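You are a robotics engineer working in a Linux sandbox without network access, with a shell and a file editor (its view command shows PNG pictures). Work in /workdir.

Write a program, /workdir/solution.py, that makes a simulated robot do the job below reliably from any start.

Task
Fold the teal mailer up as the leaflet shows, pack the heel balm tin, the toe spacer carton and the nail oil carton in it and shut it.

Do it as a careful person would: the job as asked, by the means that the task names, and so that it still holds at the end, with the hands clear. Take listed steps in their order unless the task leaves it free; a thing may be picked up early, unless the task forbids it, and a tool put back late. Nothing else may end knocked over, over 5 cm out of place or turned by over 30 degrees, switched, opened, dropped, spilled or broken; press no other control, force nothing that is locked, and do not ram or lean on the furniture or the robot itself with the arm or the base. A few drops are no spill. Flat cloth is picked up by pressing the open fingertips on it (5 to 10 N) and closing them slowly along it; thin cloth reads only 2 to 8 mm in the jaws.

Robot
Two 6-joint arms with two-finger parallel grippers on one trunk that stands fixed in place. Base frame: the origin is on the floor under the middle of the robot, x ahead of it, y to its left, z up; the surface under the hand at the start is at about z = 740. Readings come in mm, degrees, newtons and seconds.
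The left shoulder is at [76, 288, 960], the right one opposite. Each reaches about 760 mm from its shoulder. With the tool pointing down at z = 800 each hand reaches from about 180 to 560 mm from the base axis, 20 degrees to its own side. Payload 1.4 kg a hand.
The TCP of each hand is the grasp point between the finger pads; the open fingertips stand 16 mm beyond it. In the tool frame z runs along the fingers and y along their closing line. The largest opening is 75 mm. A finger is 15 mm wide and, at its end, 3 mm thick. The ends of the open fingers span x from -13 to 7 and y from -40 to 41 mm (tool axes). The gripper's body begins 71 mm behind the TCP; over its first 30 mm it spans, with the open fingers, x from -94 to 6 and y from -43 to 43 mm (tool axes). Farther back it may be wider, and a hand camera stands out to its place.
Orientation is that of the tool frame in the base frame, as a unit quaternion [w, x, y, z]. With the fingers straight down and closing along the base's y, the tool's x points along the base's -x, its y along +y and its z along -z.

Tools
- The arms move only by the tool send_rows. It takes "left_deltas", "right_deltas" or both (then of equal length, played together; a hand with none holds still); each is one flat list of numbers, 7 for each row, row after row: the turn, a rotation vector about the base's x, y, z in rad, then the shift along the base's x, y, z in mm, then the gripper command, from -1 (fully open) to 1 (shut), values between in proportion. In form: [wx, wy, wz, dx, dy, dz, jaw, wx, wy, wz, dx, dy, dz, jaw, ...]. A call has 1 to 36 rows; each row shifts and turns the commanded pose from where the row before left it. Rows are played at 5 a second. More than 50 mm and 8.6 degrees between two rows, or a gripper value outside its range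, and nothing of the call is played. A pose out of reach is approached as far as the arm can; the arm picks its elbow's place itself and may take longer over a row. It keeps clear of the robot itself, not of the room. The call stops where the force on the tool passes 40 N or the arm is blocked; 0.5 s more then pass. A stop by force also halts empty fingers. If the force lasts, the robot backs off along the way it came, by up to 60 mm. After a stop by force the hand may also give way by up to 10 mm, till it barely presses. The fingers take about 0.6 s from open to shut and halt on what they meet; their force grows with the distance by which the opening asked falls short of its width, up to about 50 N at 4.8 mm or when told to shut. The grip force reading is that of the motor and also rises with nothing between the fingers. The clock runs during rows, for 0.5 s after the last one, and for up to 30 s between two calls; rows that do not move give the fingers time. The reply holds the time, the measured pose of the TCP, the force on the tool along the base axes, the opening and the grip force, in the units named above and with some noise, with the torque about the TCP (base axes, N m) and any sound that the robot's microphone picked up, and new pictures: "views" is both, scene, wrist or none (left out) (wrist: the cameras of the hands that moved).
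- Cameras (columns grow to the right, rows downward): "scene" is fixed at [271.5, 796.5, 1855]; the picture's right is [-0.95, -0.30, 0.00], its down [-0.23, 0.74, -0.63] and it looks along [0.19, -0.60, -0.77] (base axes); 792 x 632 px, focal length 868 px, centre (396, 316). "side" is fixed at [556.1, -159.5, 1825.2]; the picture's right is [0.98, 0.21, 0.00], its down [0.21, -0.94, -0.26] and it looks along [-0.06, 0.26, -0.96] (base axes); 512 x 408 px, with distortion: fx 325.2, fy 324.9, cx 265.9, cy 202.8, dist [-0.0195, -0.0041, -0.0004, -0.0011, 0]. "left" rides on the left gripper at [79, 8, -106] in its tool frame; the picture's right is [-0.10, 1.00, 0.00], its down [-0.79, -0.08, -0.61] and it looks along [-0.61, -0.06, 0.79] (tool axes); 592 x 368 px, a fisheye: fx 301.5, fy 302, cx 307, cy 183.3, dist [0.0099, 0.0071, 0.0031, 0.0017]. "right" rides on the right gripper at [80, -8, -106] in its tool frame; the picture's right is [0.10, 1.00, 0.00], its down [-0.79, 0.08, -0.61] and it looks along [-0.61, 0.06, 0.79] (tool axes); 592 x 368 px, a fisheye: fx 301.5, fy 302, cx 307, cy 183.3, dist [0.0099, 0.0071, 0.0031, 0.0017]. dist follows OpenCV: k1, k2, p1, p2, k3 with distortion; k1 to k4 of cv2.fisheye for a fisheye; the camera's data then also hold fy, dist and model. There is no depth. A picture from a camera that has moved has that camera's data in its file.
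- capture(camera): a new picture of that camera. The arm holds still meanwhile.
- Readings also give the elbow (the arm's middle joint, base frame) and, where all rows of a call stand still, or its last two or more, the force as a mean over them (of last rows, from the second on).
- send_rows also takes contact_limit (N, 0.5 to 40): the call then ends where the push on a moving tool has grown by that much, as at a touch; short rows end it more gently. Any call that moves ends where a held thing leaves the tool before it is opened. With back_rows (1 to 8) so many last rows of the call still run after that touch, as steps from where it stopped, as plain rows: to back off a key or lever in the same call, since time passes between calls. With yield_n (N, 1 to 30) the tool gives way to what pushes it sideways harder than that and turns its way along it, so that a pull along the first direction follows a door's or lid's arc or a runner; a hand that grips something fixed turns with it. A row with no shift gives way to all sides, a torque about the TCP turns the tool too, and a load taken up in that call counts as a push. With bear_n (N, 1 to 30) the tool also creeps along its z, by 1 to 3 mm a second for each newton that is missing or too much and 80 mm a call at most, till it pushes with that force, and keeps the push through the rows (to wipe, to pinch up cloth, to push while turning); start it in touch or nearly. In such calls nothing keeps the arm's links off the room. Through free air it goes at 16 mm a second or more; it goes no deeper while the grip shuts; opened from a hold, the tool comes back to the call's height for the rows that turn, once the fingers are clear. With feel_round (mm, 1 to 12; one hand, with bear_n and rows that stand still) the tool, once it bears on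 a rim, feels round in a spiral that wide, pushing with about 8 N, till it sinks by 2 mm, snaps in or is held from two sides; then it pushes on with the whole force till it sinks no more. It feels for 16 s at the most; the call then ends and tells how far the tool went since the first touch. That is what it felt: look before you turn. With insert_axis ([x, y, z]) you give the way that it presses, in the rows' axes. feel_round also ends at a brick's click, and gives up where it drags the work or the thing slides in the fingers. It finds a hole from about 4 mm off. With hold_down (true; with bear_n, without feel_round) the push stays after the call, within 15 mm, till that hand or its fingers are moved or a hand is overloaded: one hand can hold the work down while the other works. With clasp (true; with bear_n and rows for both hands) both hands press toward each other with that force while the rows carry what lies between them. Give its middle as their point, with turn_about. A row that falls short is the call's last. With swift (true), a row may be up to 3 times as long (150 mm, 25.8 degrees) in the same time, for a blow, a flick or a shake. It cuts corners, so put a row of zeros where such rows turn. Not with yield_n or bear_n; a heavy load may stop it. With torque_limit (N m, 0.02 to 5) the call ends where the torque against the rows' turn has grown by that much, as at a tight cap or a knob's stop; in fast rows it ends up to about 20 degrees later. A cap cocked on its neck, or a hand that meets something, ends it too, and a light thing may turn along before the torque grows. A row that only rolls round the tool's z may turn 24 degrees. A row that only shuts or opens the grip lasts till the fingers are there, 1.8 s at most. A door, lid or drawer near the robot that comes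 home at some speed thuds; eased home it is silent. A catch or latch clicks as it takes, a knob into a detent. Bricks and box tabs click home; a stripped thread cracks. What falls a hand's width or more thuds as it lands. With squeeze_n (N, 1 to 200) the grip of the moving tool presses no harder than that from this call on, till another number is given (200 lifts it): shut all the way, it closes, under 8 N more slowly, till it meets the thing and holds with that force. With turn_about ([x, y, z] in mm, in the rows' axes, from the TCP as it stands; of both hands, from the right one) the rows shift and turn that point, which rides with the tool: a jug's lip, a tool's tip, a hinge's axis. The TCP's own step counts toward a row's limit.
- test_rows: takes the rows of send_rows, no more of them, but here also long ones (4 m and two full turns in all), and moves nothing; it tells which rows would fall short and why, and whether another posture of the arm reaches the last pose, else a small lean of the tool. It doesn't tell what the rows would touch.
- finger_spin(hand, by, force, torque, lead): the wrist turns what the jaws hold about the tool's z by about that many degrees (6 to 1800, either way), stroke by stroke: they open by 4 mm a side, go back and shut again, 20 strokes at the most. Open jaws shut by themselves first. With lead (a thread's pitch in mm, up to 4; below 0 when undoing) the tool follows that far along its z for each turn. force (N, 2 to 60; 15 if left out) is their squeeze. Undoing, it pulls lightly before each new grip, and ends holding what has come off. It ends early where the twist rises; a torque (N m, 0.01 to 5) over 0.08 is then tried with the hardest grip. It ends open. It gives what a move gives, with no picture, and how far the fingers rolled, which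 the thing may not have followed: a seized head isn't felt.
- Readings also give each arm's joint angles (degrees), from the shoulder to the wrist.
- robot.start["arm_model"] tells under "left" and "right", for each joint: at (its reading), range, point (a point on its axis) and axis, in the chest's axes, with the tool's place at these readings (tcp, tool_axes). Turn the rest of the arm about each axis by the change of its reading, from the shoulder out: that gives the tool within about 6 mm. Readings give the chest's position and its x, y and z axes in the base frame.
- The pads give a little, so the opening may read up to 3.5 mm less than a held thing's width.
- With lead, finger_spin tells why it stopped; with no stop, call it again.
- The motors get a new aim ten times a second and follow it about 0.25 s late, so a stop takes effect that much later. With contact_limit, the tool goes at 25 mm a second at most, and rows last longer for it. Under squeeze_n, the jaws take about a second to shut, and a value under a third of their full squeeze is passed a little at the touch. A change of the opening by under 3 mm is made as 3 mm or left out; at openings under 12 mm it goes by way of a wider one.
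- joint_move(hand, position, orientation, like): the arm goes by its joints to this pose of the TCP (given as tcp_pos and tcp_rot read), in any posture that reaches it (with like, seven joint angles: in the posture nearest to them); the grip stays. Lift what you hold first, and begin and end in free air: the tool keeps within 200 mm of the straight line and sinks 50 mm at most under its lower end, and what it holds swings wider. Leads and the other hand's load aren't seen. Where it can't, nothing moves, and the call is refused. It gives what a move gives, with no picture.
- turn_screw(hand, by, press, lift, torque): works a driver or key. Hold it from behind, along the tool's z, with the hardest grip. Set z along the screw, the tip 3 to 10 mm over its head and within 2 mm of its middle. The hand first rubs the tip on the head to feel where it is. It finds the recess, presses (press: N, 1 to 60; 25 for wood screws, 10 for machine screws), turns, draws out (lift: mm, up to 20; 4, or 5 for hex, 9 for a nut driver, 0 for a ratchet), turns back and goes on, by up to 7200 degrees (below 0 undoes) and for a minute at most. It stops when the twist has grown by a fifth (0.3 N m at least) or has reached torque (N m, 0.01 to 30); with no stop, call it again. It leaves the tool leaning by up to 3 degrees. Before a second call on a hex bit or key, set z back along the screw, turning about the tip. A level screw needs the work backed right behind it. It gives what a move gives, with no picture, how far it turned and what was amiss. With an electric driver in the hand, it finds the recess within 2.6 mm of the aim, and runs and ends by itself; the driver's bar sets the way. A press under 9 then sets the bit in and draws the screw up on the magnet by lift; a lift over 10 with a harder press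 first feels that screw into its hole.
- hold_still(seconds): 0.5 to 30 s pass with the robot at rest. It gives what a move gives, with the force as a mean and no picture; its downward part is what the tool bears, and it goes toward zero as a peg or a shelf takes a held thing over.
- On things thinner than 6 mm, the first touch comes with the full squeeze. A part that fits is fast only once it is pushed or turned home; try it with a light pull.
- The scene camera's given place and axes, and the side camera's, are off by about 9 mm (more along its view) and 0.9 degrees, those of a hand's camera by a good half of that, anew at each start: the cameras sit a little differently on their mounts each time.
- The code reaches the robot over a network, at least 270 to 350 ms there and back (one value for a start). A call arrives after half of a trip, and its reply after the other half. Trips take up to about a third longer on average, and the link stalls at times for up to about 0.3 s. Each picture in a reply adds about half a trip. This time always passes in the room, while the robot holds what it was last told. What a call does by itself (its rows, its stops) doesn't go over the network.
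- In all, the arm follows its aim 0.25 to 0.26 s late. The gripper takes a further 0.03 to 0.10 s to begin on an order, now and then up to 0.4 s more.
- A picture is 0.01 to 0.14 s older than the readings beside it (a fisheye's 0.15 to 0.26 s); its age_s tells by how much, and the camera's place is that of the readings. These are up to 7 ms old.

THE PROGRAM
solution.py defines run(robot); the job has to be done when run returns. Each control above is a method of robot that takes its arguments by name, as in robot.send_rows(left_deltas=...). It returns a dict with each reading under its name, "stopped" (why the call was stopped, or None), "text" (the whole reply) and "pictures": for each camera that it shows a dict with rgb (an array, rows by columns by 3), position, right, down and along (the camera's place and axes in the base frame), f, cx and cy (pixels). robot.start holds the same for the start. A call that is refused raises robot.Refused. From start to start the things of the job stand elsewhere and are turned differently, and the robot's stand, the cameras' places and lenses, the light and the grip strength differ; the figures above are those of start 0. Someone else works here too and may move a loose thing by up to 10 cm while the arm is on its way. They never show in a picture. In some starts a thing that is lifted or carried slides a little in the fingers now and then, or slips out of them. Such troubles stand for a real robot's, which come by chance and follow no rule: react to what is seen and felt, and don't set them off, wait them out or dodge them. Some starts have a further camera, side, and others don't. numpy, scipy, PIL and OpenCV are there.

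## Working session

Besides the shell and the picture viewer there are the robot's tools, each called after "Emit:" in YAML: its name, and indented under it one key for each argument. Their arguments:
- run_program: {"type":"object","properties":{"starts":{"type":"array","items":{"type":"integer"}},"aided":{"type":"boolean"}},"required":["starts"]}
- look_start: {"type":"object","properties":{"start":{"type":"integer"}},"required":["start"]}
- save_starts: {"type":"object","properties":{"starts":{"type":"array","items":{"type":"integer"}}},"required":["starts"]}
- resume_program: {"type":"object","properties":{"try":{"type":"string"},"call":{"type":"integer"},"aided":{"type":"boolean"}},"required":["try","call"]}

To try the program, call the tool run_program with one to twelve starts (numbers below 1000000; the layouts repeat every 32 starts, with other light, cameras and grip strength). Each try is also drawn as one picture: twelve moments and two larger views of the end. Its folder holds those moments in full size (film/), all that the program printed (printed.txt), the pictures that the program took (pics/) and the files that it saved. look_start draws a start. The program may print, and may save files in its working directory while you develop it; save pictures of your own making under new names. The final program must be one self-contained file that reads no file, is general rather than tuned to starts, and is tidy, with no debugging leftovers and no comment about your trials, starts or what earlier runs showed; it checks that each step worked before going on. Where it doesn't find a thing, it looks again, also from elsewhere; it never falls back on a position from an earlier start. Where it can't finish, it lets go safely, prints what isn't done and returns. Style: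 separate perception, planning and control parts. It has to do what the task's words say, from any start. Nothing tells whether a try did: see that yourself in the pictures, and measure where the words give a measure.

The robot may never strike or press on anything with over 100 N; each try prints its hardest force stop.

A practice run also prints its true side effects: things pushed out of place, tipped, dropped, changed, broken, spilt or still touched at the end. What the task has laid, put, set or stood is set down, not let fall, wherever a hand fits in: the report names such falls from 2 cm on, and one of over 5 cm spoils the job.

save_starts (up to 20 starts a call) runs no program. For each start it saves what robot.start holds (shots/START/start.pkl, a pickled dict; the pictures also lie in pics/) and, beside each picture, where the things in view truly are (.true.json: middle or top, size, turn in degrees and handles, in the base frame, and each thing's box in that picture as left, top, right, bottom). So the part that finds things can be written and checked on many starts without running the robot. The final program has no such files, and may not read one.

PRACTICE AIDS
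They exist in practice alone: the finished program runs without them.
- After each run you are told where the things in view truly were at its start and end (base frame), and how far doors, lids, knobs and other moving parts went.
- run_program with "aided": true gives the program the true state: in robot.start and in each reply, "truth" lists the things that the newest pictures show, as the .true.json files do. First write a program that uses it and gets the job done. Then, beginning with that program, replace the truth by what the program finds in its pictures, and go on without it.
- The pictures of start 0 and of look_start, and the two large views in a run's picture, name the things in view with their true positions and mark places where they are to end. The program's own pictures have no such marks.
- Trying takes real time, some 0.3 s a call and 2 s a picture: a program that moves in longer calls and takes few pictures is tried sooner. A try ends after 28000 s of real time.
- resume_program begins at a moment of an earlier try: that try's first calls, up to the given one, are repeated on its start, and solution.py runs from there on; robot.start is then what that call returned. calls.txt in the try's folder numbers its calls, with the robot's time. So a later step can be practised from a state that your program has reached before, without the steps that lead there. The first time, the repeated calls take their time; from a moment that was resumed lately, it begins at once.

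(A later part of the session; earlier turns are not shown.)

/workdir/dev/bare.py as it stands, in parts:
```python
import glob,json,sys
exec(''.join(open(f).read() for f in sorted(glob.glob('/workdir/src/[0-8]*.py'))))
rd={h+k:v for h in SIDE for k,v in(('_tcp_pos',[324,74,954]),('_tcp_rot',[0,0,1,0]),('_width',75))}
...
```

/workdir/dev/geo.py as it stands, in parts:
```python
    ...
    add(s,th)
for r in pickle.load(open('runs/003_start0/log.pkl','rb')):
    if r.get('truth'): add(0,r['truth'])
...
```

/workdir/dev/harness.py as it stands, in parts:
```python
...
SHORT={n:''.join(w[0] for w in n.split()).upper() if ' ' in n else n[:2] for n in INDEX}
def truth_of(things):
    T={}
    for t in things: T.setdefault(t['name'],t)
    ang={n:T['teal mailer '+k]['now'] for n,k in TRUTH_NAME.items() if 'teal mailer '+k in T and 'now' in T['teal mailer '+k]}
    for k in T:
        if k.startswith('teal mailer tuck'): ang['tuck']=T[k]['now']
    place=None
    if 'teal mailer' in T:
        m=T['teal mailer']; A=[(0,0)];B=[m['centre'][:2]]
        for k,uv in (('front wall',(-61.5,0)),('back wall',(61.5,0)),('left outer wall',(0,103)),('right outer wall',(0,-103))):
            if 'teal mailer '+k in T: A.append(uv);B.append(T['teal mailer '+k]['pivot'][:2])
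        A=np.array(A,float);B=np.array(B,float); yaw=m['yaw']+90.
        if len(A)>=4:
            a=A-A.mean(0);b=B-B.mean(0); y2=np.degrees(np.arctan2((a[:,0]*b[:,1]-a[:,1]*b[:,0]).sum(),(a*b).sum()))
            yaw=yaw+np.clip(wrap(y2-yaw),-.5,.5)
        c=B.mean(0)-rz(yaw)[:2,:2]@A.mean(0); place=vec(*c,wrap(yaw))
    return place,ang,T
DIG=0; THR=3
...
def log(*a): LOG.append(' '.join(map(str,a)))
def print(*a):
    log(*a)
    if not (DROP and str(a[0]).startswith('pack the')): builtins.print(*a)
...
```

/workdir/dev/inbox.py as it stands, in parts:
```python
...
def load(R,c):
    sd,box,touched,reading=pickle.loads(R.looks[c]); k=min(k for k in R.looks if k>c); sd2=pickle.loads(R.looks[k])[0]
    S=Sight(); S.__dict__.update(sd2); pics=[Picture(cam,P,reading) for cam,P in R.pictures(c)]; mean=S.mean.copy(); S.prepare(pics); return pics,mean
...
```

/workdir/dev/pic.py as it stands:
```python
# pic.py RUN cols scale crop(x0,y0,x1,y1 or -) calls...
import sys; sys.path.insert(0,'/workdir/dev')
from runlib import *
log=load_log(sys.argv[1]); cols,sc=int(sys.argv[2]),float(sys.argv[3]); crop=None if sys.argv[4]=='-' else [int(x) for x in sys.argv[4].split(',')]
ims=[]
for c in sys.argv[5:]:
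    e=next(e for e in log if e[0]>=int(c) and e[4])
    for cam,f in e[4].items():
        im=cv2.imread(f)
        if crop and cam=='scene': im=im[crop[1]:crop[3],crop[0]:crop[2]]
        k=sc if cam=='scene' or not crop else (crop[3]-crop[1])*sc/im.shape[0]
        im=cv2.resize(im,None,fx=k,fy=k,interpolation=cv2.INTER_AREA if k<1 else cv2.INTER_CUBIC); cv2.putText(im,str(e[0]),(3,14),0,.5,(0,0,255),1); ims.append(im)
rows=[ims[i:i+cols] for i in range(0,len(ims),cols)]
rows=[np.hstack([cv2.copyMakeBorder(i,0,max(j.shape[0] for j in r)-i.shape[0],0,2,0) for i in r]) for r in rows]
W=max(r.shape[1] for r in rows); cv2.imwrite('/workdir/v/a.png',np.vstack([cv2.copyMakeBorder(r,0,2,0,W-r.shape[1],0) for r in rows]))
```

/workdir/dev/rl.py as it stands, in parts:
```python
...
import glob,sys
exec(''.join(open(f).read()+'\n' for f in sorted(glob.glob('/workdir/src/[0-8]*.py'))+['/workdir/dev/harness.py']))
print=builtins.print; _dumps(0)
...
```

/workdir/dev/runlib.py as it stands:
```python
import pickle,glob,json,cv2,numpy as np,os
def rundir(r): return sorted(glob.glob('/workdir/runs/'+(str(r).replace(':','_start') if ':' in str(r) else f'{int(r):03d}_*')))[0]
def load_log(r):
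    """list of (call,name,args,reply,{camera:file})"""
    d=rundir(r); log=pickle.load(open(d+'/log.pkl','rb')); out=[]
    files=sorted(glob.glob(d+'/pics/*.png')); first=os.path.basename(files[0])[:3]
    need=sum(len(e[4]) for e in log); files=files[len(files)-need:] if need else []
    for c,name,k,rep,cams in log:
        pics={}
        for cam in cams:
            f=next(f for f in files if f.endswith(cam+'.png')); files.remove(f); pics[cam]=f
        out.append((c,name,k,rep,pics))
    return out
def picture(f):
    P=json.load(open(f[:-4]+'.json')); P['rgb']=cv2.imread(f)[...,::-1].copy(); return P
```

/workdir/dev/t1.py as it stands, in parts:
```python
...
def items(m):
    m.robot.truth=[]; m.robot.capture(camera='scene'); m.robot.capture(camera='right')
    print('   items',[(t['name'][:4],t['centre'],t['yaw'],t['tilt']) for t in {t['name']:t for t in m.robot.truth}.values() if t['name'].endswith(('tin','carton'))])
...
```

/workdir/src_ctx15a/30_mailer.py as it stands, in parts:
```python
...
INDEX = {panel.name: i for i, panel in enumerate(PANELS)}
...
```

View /workdir/runs/071_start68/film.png

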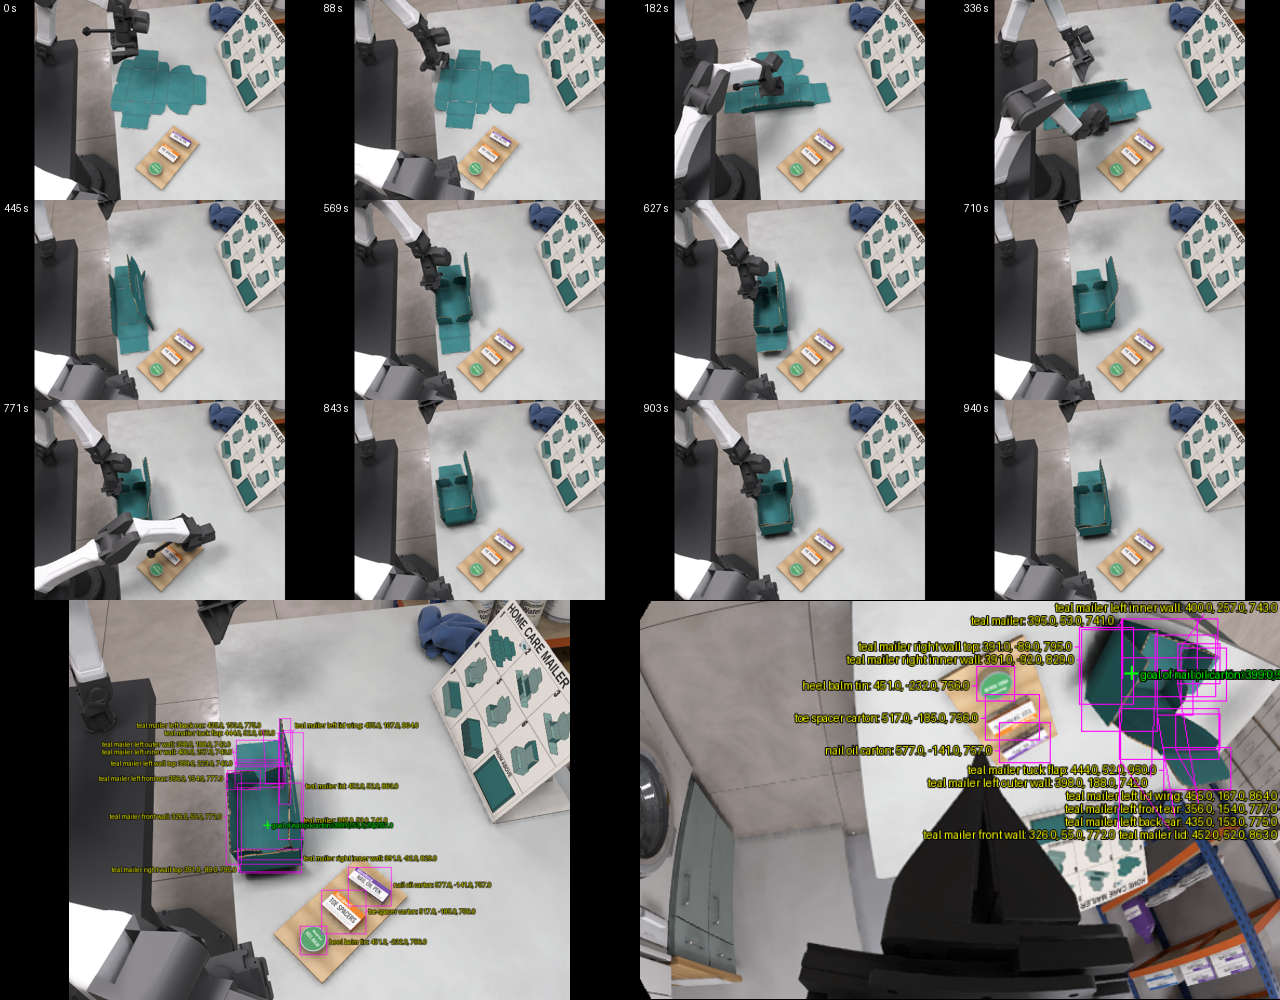

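```bash
cd /workdir && python3 dev/pic.py 071:68 4 .62 - 85 86 95 96 100 101 108 109; sed -n '/# fold up the back wall @71/,/# fold up the back wall @129/p' runs/071_start68/trace.txt | grep "~\|TEXT" | cut -c1-110; for f in runs/069_*/trace.txt runs/071_*/trace.txt; do echo -n "${f:5:11} "; sed -n '/= lift_lid/,/# fold in the left ears/p' $f | grep -o "= lift_lid\|= set_back_wall\| ba=[-0-9]*\| li=[-0-9]*" | tr -d '\n' | sed 's/= lift_lid/ |L/g; s/= set_back_wall/ |S/g'; echo; done
```

```text
      ~72 travel r at [-20 27 38] short [-1 -4 0] w 0.0
      ~75 move r at [-20 27 3] short [5 -4 2] w 0.0
      ~76 move r at [-20 27 3] short [7 -3 2] w 0.0
      ~78 travel l at [244 111 30] short [-7 5 3] w 45.1
      ~81 move l at [230 110 1] short [-4 -1 -0] w 45.5
      ~82 move l at [221 110 55] short [0 1 3] w 45.1
      ~83 move l at [235 111 95] short [-1 0 -1] w 45.1
      ~84 travel l at [219 83 271] short [2 -6 2] w 45.1
      ~88 travel l at [244 111 30] short [-3 8 3] w 45.1
      ~91 move l at [230 110 1] short [-3 1 -2] w 45.5
      ~92 move l at [221 110 55] short [0 -2 -0] w 45.1
      ~93 move l at [235 111 95] short [-0 1 -2] w 45.1
      ~94 travel l at [219 84 271] short [4 -6 -0] w 45.1
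      ~99 travel l at [317 50 62] short [-4 1 7] w 0.0
      ~102 move l at [15 50 40] short [9 1 -9] w 0.0
      ~103 move r at [-108 49 124] short [-1 6 -1] w 0.0
      ~104 travel r at [-504 82 271] short [5 1 -2] w 0.0
      ~105 move l at [6 50 26] short [12 0 2] w 0.0
      ~106 move l at [116 50 117] short [3 1 -2] w 0.0
      ~107 travel l at [219 84 271] short [4 -3 -5] w 0.0
      ~111 travel r at [-21 27 38] short [1 -2 3] w 0.0
      ~114 move r at [-21 27 3] short [5 -4 -0] w 0.0
      ~115 move r at [-21 27 3] short [7 -5 1] w 0.0
      ~117 travel l at [172 50 16] short [3 -2 9] w 0.0
   TEXT 120 ['the right forearm leant on something, up to 8 N']
      ~120 move l at [15 50 40] short [-36 8 17] w 0.0
      ~121 move r at [-103 54 122] short [-2 2 -1] w 0.0
      ~122 travel r at [-509 49 271] short [-4 -0 -5] w 0.0
      ~123 move l at [5 50 23] short [-10 -16 19] w 0.0
      ~124 move l at [116 50 117] short [1 2 3] w 0.0
      ~126 travel l at [212 94 271] short [-0 -2 -2] w 0.0
069_start32  |L ba=11 |S ba=93
069_start37  |L ba=18 |S ba=91
069_start39  |L ba=17 |S ba=92
069_start40  |L ba=18 |S ba=92
069_start41  |L ba=11 |L ba=18 |S ba=92
069_start42  |L ba=17 |S ba=93 li=-3
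069_start43  |L ba=18 |S ba=93
069_start44  |L ba=17 |S ba=92 li=-3
069_start45  |L ba=17 |S ba=94
069_start46  |L ba=16 |S ba=93
069_start47  |L ba=17 |S ba=92
069_start48  |L ba=17 |S ba=93
071_start61  |L ba=17 |S ba=93
071_start62  |L ba=17 |S ba=93
071_start63  |L ba=17 |S ba=93
071_start64  |L ba=17 |S ba=92
071_start65  |L ba=17 |S ba=93
071_start66  |L ba=18 |S ba=93
071_start67  |L ba=16 |S ba=92
071_start68  |L ba=4 |L li=9 |S li=24 ba=29 li=86 |S ba=60 li=74 |S ba=95 li=24
```

View /workdir/v/a.png

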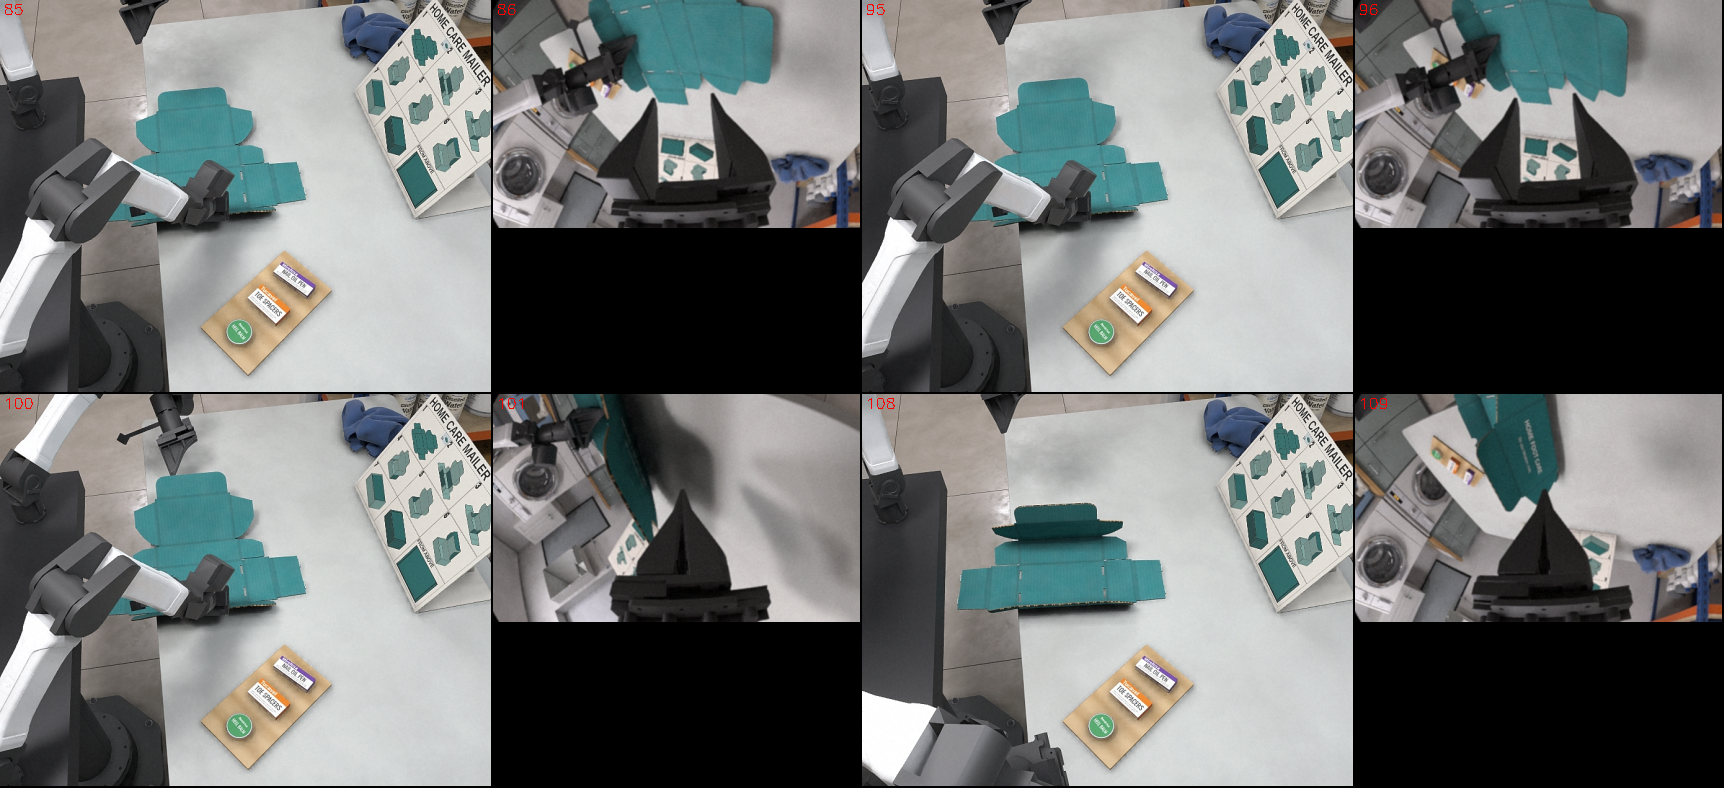

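```bash
cd /workdir && cat > dev/angles.py <<'E'
import sys,glob
exec(''.join(open(f).read() for f in sorted(glob.glob('/workdir/src/[0-8]*.py')))+open('/workdir/dev/harness.py').read())
d=glob.glob('/workdir/runs/'+sys.argv[1].replace(':','_start'))[0]; L=pickle.load(open(d+'/log.pkl','rb')); DIG=1
for c in map(int,sys.argv[2:]):
    tr=sum((e[3].get('truth',[]) for e in L if c-3<e[0]<=c and e[4]),[])
    place,ang,T=truth_of(tr); builtins.print(c,T['teal mailer']['centre'],T['teal mailer'].get('tilt'),' '.join(f'{SHORT[n]}={a:.1f}' for n,a in ang.items() if abs(a)>.05), 'missing',[SHORT[n] for n in INDEX if n not in ang and n!='base'])
E
python3 dev/angles.py 071:68 31 42 57 71 74 80 87 90 97 101 110 113 119 129; echo; grep -o "^   \[[0-9]*\] look.*ba=17" runs/071_start6[12]/trace.txt | cut -c1-60; python3 dev/pic.py 071:68 3 2.2 100,130,350,350 40 79 85 100 108 127
```

```text
31 [463.0, 193.0, 742.0] 0 fr=18.4 missing ['li', 'tu', 'LW', 'RBE', 'RI', 'RW']
42 [514.0, 182.0, 742.0] 0 fr=30.1 LBE=0.1 LO=0.1 RO=0.1 missing ['li', 'tu', 'LW', 'RBE', 'RT', 'RI', 'RW']
57 [419.0, 127.0, 742.0] 0 li=0.1 LBE=0.4 LO=-0.1 LW=0.4 RBE=0.2 RW=0.2 tu=0.1 missing ['fr', 'LFE', 'RFE', 'RO', 'RT', 'RI']
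71 [419.0, 125.0, 742.0] 0 li=0.1 LBE=0.6 LO=0.6 LW=0.4 RBE=0.2 RW=0.2 tu=0.1 missing ['fr', 'LFE', 'RFE', 'RO', 'RT', 'RI']
74 [419.0, 125.0, 742.0] 0 fr=76.6 li=0.1 LFE=-6.2 LBE=0.6 LO=0.6 RFE=-6.2 RBE=0.2 missing ['tu', 'LW', 'RT', 'RI', 'RW']
80 [420.0, 125.0, 741.0] 0 fr=48.3 li=0.1 LFE=-6.2 LBE=0.6 LO=0.6 LW=0.4 RFE=-5.1 RO=0.1 tu=0.1 missing ['LI', 'RBE', 'RT', 'RI', 'RW']
87 [420.0, 125.0, 741.0] 0 fr=47.9 ba=4.0 LFE=-6.2 LBE=0.6 LO=0.6 RFE=-5.0 RBE=0.2 RO=0.1 RT=0.1 missing ['li', 'tu', 'LW', 'RI', 'RW']
90 [420.0, 125.0, 741.0] 0 fr=47.8 ba=3.2 li=8.8 LFE=-6.2 LBE=0.6 LO=0.6 LW=1.2 RFE=-5.0 RO=0.1 tu=0.1 missing ['LI', 'RBE', 'RT', 'RI', 'RW']
97 [420.0, 125.0, 741.0] 0 fr=47.6 ba=5.1 LFE=-6.2 LBE=0.6 LO=0.6 RFE=-4.9 RBE=0.2 RO=0.1 RT=0.1 missing ['li', 'tu', 'LW', 'RI', 'RW']
101 [420.0, 125.0, 741.0] 0 fr=47.5 ba=5.1 li=24.0 LFE=-6.2 LBE=0.6 LO=0.6 LW=1.2 RFE=-4.9 RO=0.1 tu=-1.5 missing ['LI', 'RBE', 'RT', 'RI', 'RW']
110 [416.0, 128.0, 741.0] 0 ba=29.4 li=85.6 LFE=-6.2 LBE=0.6 LO=0.2 LW=-1.3 RBE=0.2 RW=-1.3 tu=-18.5 missing ['fr', 'RFE', 'RO', 'RT', 'RI']
113 [416.0, 128.0, 741.0] 0 fr=59.3 ba=29.4 li=85.6 LFE=-6.2 LBE=0.6 LO=0.2 LW=-1.3 RFE=-4.6 tu=-18.5 missing ['LI', 'RBE', 'RT', 'RI', 'RW']
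119 [416.0, 129.0, 741.0] 0 fr=48.1 ba=29.3 li=85.4 LFE=-6.2 LBE=0.6 LO=0.2 LW=-1.3 RFE=-4.6 missing ['tu', 'RBE', 'RT', 'RI', 'RW']
129 [410.0, 65.0, 742.0] 0 ba=60.0 li=73.6 LBE=0.6 LO=-0.4 LW=-1.2 RBE=0.2 RW=-1.2 tu=-15.4 missing ['fr', 'LFE', 'RFE', 'RO', 'RT', 'RI']

runs/071_start61/trace.txt:   [73] look lr 0.92 [403 138 90]
runs/071_start62/trace.txt:   [74] look lr 0.97 [422 154 89]
```

View /workdir/v/a.png

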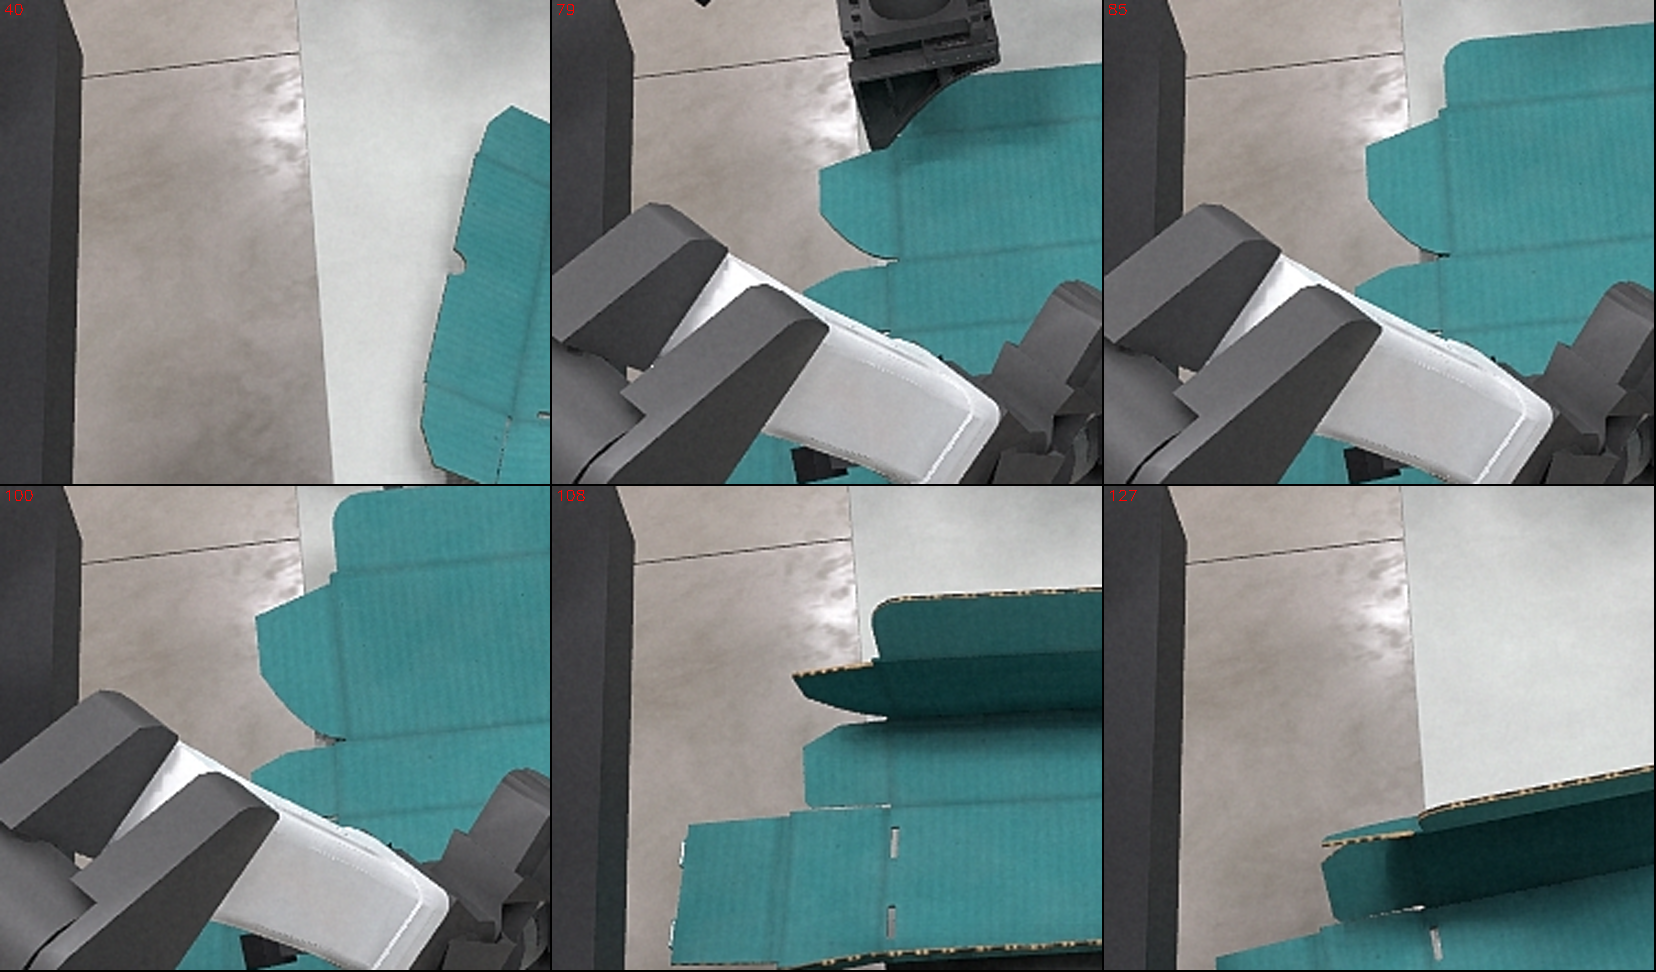

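```bash
cd /workdir && ls && wc -l src/*.py && cat final.sh mk.sh && cmp solution.py final_070.py; echo done
```

```text
dev
final.sh
final_070.py
last.sh
mk.sh
pics
runs
seq.sh
shots
solution.py
src
src_ctx11
src_ctx12
src_ctx14a
src_ctx14b
src_ctx15a
src_ctx7
src_ctx8
src_ctx9
start0
tab.py
v
    98 src/10_geom.py
   116 src/20_arm.py
   147 src/30_mailer.py
   265 src/40_sight.py
   133 src/42_sight2.py
   123 src/44_things.py
   349 src/50_plan.py
    68 src/52_places.py
   466 src/55_moves.py
   186 src/56_moves2.py
   281 src/60_control.py
   314 src/70_job.py
     7 src/90_main.py
  2553 total
cd /workdir; python3 - <<'P'
import glob
parts=[open(f).read().strip('\n') for f in sorted(glob.glob('src/*.py'))]
open('solution.py','w').write('\n\n\n'.join(parts)+'\n')
exec(open('solution.py').read())
P
# usage: sh mk.sh 'python settings'
cd /workdir; cat src/[0-8]*.py dev/harness.py | sed 's/^        if fit.agreement < .45:/        self.fit = fit\n&/' > solution.py; printf '%s\n' "$1" >> solution.py; python3 -c "exec(open('solution.py').read())"
done
```

```bash
cd /workdir && cat src/70_job.py
```

```text
# ======================================================================
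# The job: which step is due, and whether it has worked
# ======================================================================

LOOKOUTS = [vec(swing, *arm, 90, 0) for arm in ((5, 90, 82), (25, 65, 70)) for swing in (10, 45, -20)]
UPRIGHT, SQUARE_WING, BENT_TUCK = 72., 79., 46.
REACH = 685.


def sweep_postures(*values):
    return dict(zip(fold_front_ear.limits, values))


class Job:
    def __init__(self, hands):
        self.m, self.box = hands, hands.box
        self.toe = Item('toe spacer carton', 'orange', (38, 21), 17., 8.)
        self.nail = Item('nail oil carton', 'purple', (42, 15), 18., 8.)
        self.tin = Item('heel balm tin', 'green', (25, 25), 17., 10.)
        self.items, self.board = (self.toe, self.nail, self.tin), Item('board', 'wood', (120, 65), 8.)
        self.floorplan, self.stowed, self.count = None, {}, collections.Counter()

    def steps(self):
        """The leaflet's steps: name, the test whether it is done, and what brings it nearer."""
        def folded(name, angle):
            return lambda: self.box[name] > angle

        yield 'find the things', lambda: self.floorplan is not None, self.survey
        yield 'fold up the front wall', folded('front', UPRIGHT), self.front_wall
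        yield 'fold up the back wall', self.back_stands, self.back_wall
        for side in (1, -1):
            yield f'fold in the {FLANK[side]} ears', partial(self.ears_in, side), partial(self.side_wall, side)
        for side in (-1, 1):
            yield f'lock the {FLANK[side]} side wall', partial(self.locked, side), partial(self.side_wall, side)
        for item in self.items:
            yield f'pack the {item.name}', partial(self.packed, item), partial(self.pack, item)
        for side in (1, -1):
            yield f'bend the {FLANK[side]} wing', folded(FLANK[side] + ' wing', SQUARE_WING), partial(self.wing, side)
        yield 'bend the tuck', folded('tuck', BENT_TUCK), self.tuck
        yield 'shut the lid', self.is_shut, self.lid

    def work(self):
        """Goes through the steps in their order; gives the names of those that are not done."""
        steps = list(self.steps())
        for number, (name, done, advance) in enumerate(steps):
            for _ in range(12):
                if done():
                    break
                try:
                    advance()
                    self.stand_back()
                except Trouble as trouble:
                    print(f'{name}: {trouble}')
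                    self.recover()
            if not done():
                self.give_up()
                return [step[0] for step in steps[number:]]
        return []

    def give_up(self):
        """Lays back what the right hand carries, and takes both hands away."""
        load = self.m.load
        try:
            if load:
                set_down(self.m, load.item.bottom * Z, 70., load.flip, frame=load.item.place)
        except Trouble as trouble:
            print(f'laying back the {load.item.name}: {trouble}')
        self.recover()

    def stand_back(self):
        """Parks the free hands and looks at the mailer, if need be also from elsewhere."""
        free = [hand for hand in SIDE if hand not in self.m.grips]
        for q in [PARK] + LOOKOUTS[:1]:
            for hand in free:
                self.m.park(hand, q)
            if self.m.observe(*SIDE):
                for item, place in self.stowed.items():
                    item.place = self.box.absolute(place)
                return
        raise Trouble('the mailer is not seen')

    def recover(self):
        """Takes both hands off the mailer and looks at it."""
        m = self.m
        for _ in range(3):
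            try:
                m.relax()
                for hand in sorted(SIDE, key=lambda h: h in m.grips):
                    m.withdraw(hand)
                return self.stand_back()
            except Trouble as trouble:
                print(f'letting go: {trouble}')
                m.observe(*SIDE)

    def attempt(self, move, options, least):
        """Makes a move in the best way near one of the options, if that leaves enough room."""
        choice, room = tune(self.m, move, options)
        if room >= least:
            move(self.m, **choice)
        return room >= least

    def perform(self, move, *options, **fixed):
        if not self.attempt(move, [{**option, **fixed} for option in options or [{}]], -25.):
            raise Trouble('there is no room to ' + move.__name__.replace('_', ' '))

    def harder(self, name, first, step, last):
        """A value that grows each time the same fold has to be made again."""
        self.count[name] += 1
        return min(first + step * (self.count[name] - 1), last)

    # Finding things

    def survey(self):
        m = self.m
        self.stand_back()
        for item in self.items:
            if not self.locate(item):
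                raise Trouble(f'the {item.name} is not seen')
        middle = np.mean([item.place[:2] for item in self.items], 0)
        self.find_board([(*spot, item.place[2] + 90.)
                         for item in (self.toe, self.nail) for spot in (middle, item.place[:2])])
        near = table_edge(m.pictures, m.sight.mean, self.box.place[0] - 50.)
        self.floorplan = Floorplan(near, max(np.vstack(self.box.outlines())[:, 0].max() + 25., 700.))

    def find_board(self, seeds):
        self.board.place, _ = find_thing(self.m.pictures, self.m.sight.mean, self.board, seeds, 25.)
        self.m.blocks = [self.board, *self.items]

    def spot(self, item):
        """Searches the latest pictures for an item; tells whether they show it."""
        pictures, state = self.m.pictures, self.m.sight.mean
        seeds = [(*spot, 0.) for spot in strongest_spots(pictures, state, item.colour, item.top, 32, 3)]
        place, agreement = find_thing(pictures, state, item, seeds, 12.)
        if agreement >= .2:
            self.note(item, place)
        return agreement >= .2

    def note(self, item, place):
        item.place = place
        self.stowed.pop(item, None)
        if self.box.locked and self.box.holds(item):
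            item.top, self.stowed[item] = item.height + CARD, self.box.relative(place)
        else:
            on_board = self.floorplan is None or self.board.gap(frame_of(place)[1]) == 0.
            item.top = item.height + self.board.top * on_board

    def locate(self, item):
        """Looks for an item, if need be also from elsewhere; tells whether it is seen."""
        for q in LOOKOUTS:
            if self.spot(item):
                return True
            self.m.park('right', q)
            self.m.observe('right')
        return self.spot(item)

    # Moving and holding the mailer

    def bring(self, station, exactly=False):
        """Slides the mailer toward the best place for a station; tells whether it did."""
        fuss = .5 if exactly else (.5 if self.m.grips else 1.2) * (1. + .25 * self.count[station])
        goal = self.floorplan.better_place(self.m, station, fuss)
        if goal is None or (np.abs(goal - self.box.place) < fuss * vec(8., 8., 3.)).all():
            return False
        self.count[station] += 1
        route = self.floorplan.route(self.m, goal)
        for hand in list(self.m.grips):
            if not self.attempt(slide, [dict(hand=hand, route=route)], -8.):
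                self.free(hand)
            return True
        for count, least in ((8, 4.), (6, 4.), (4, 4.), (3, -10.)):
            options = [dict(hand=hand, camera=camera, along=along, route=route[:count])
                       for along in (0, -55, 55) for camera in (1, -1) for hand in SIDE]
            if self.attempt(carry, options, least):
                return True
        return False

    def free(self, *hands):
        for hand in hands:
            release(self.m, hand)
            self.m.park(hand)

    # The folds

    def front_wall(self):
        if self.box['front'] < 14.:
            level = (3.2, 4.2, 2.2)[(self.count['pry'] - self.count['drag']) % 3]
            options = [dict(hand=hand, camera=camera, along=along, level=level)
                       for hand in SIDE for camera in (1, -1) for along in (-50, 50)]
            self.count['pry'] += 1
            if not self.attempt(pry_up, options, -3. * self.count['drag']):
                self.drag()
        elif not self.bring(FOR_END_WALLS):
            self.perform(set_front_wall, hand='left', camera=1, angle=self.harder('front', 150., 5., 160.))

    def drag(self):
        _, y, yaw = self.box.place
        self.count['drag'] += 1
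        goal = self.floorplan.better_place(self.m, Station((405, np.clip(y, 60, 260), yaw), (20, 80, .1)), -1.)
        self.perform(drag_blank, *(dict(hand=hand, camera=camera) for camera in (180, 90, 270) for hand in SIDE),
                     route=self.floorplan.route(self.m, goal))

    def back_stands(self):
        return self.box['back'] > max(86.5 - 2. * self.count['back'], UPRIGHT)

    def back_wall(self):
        if 'right' not in self.m.grips:
            if self.bring(FOR_END_WALLS):
                return
            self.perform(pin_for_lid)
        if self.box['back'] + .6 * self.box['lid'] < 10.:
            return self.perform(lift_lid, push=self.harder('lift', 8., 1., 11.))
        self.perform(set_back_wall, angle=self.harder('back', 157., 3., 163.))

    def open_ears(self, side):
        return [end for end in ('front', 'back') if self.box[f'{FLANK[side]} {end} ear'] < UPRIGHT]

    def ears_in(self, side):
        return not self.open_ears(side)

    def locked(self, side):
        return FLANK[side] + ' outer' in self.box.locked

    def side_wall(self, side):
        hand, holder = FLANK[side], FLANK[-side]
        rolled = self.box[hand + ' top'] + self.box[hand + ' inner']
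        if self.m.clicks and self.box[hand + ' outer'] > 75. and rolled > 160.:
            self.m.clicks = 0
            return note_locked(self.box, side)
        self.free(hand)
        if (side < 0 or holder not in self.m.grips) and self.bring(FOR_SIDE_WALLS):
            return
        if holder not in self.m.grips:
            self.perform(hold, hand=holder, camera=-side, lean=30., along=-side * 63., tilt=11.)
        raised = self.box[hand + ' outer'] > 25.
        if not raised and self.open_ears(side):
            for end in self.open_ears(side):
                self.perform({'front': fold_front_ear, 'back': fold_back_ear}[end], side=side,
                             angle=self.harder((end, side), 159., 5., 169.))
        elif self.box['back'] < (86. if raised else 80.) - self.count['stand']:
            self.perform(stand_back_wall, side=side, push=self.harder('stand', 3.5, 1., 6.))
        else:
            self.perform(roll_side_wall if raised else raise_side_wall, side=side)

    def packed(self, item):
        """Whether an item lies in the mailer, clear of where the tuck and the wings will go."""
        if item not in self.stowed:
            return False
        u, v, yaw = self.stowed[item]
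        extent = item.half if item.round else np.abs(rz(yaw)[:2, :2]) @ item.half
        return (u - extent[0] > -55. and abs(v) + extent[1] < 86.) or self.count[item] > 2

    def slot(self, item):
        """Where along the mailer an item has most room: a carton goes to one side, the tin anywhere."""
        def room(v):
            spot = frame_of(self.box.absolute(v * Y))[1]
            return min((other.gap(spot) for other in self.stowed if other is not item), default=0.)

        return max(np.arange(-50., 51.) if item.round else (-53., 53.), key=room)

    def pack(self, item):
        m, v = self.m, self.slot(item)
        facings = (-90, -135, 180) if item.round else (180,)
        if m.load:
            self.perform(put_in, *(dict(facing=facing) for facing in facings), v=v)
        else:
            if self.bring(FOR_THE_LID):
                return
            if m.grips:
                return self.free(*SIDE)
            if not self.locate(item):
                raise Trouble(f'the {item.name} is not seen')
            self.find_board([self.board.place])
            if self.packed(item):
                return
            if np.linalg.norm((item.place - shoulder('right'))[:2]) > REACH and not self.count['board']:
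                self.perform(draw_board, board=self.board)
                self.count['board'] += 1
                return
            self.perform(pack, *(dict(flip=flip, facing=facing, lean=lean) for facing in facings
                                 for lean in ((20, 38) if item.round else (38,))
                                 for flip in range(0, 360, 30 if item.round else 180)), item=item, v=v)
        self.count[item] += 1
        self.note(item, self.box.absolute(v * Y))
        m.blocks = [self.board, *self.items]
        self.stand_back()
        self.locate(item)

    def perform_on_lid(self, move, **choice):
        """Makes a move at the lid, or first slides the mailer to where there is room for it."""
        if self.bring(FOR_THE_LID):
            return
        if not self.attempt(move, [choice], 0.):
            if self.bring(FOR_THE_LID, exactly=True):
                return
            self.perform(move, choice)
        self.count[move, choice['side']] += 1

    def wing(self, side):
        postures = sweep_postures(*{1: (3, 33, 220, -53, -15, 249), -1: (-1, 46, 144, -53, 27, 257)}[side])
        self.perform_on_lid(fold_wing, **postures, side=side, camera=-side,
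                            angle=min(169. + 3. * self.count[fold_wing, side], 175.))

    def tuck(self):
        self.perform_on_lid(fold_tuck, side=-1, camera=-1, angle=min(115. + 6. * self.count[fold_tuck, -1], 127.))

    def lid(self):
        if self.box['lid'] < 68.:
            self.perform_on_lid(lead_tuck_in, side=-1, camera=-1)
        else:
            self.perform(press_lid, dict(hand='right'), dict(hand='left'))
            self.count['press'] += 1

    def is_shut(self):
        return self.count['press'] > 0 and self.box['lid'] > 79. and self.box['tuck'] > 75.
```

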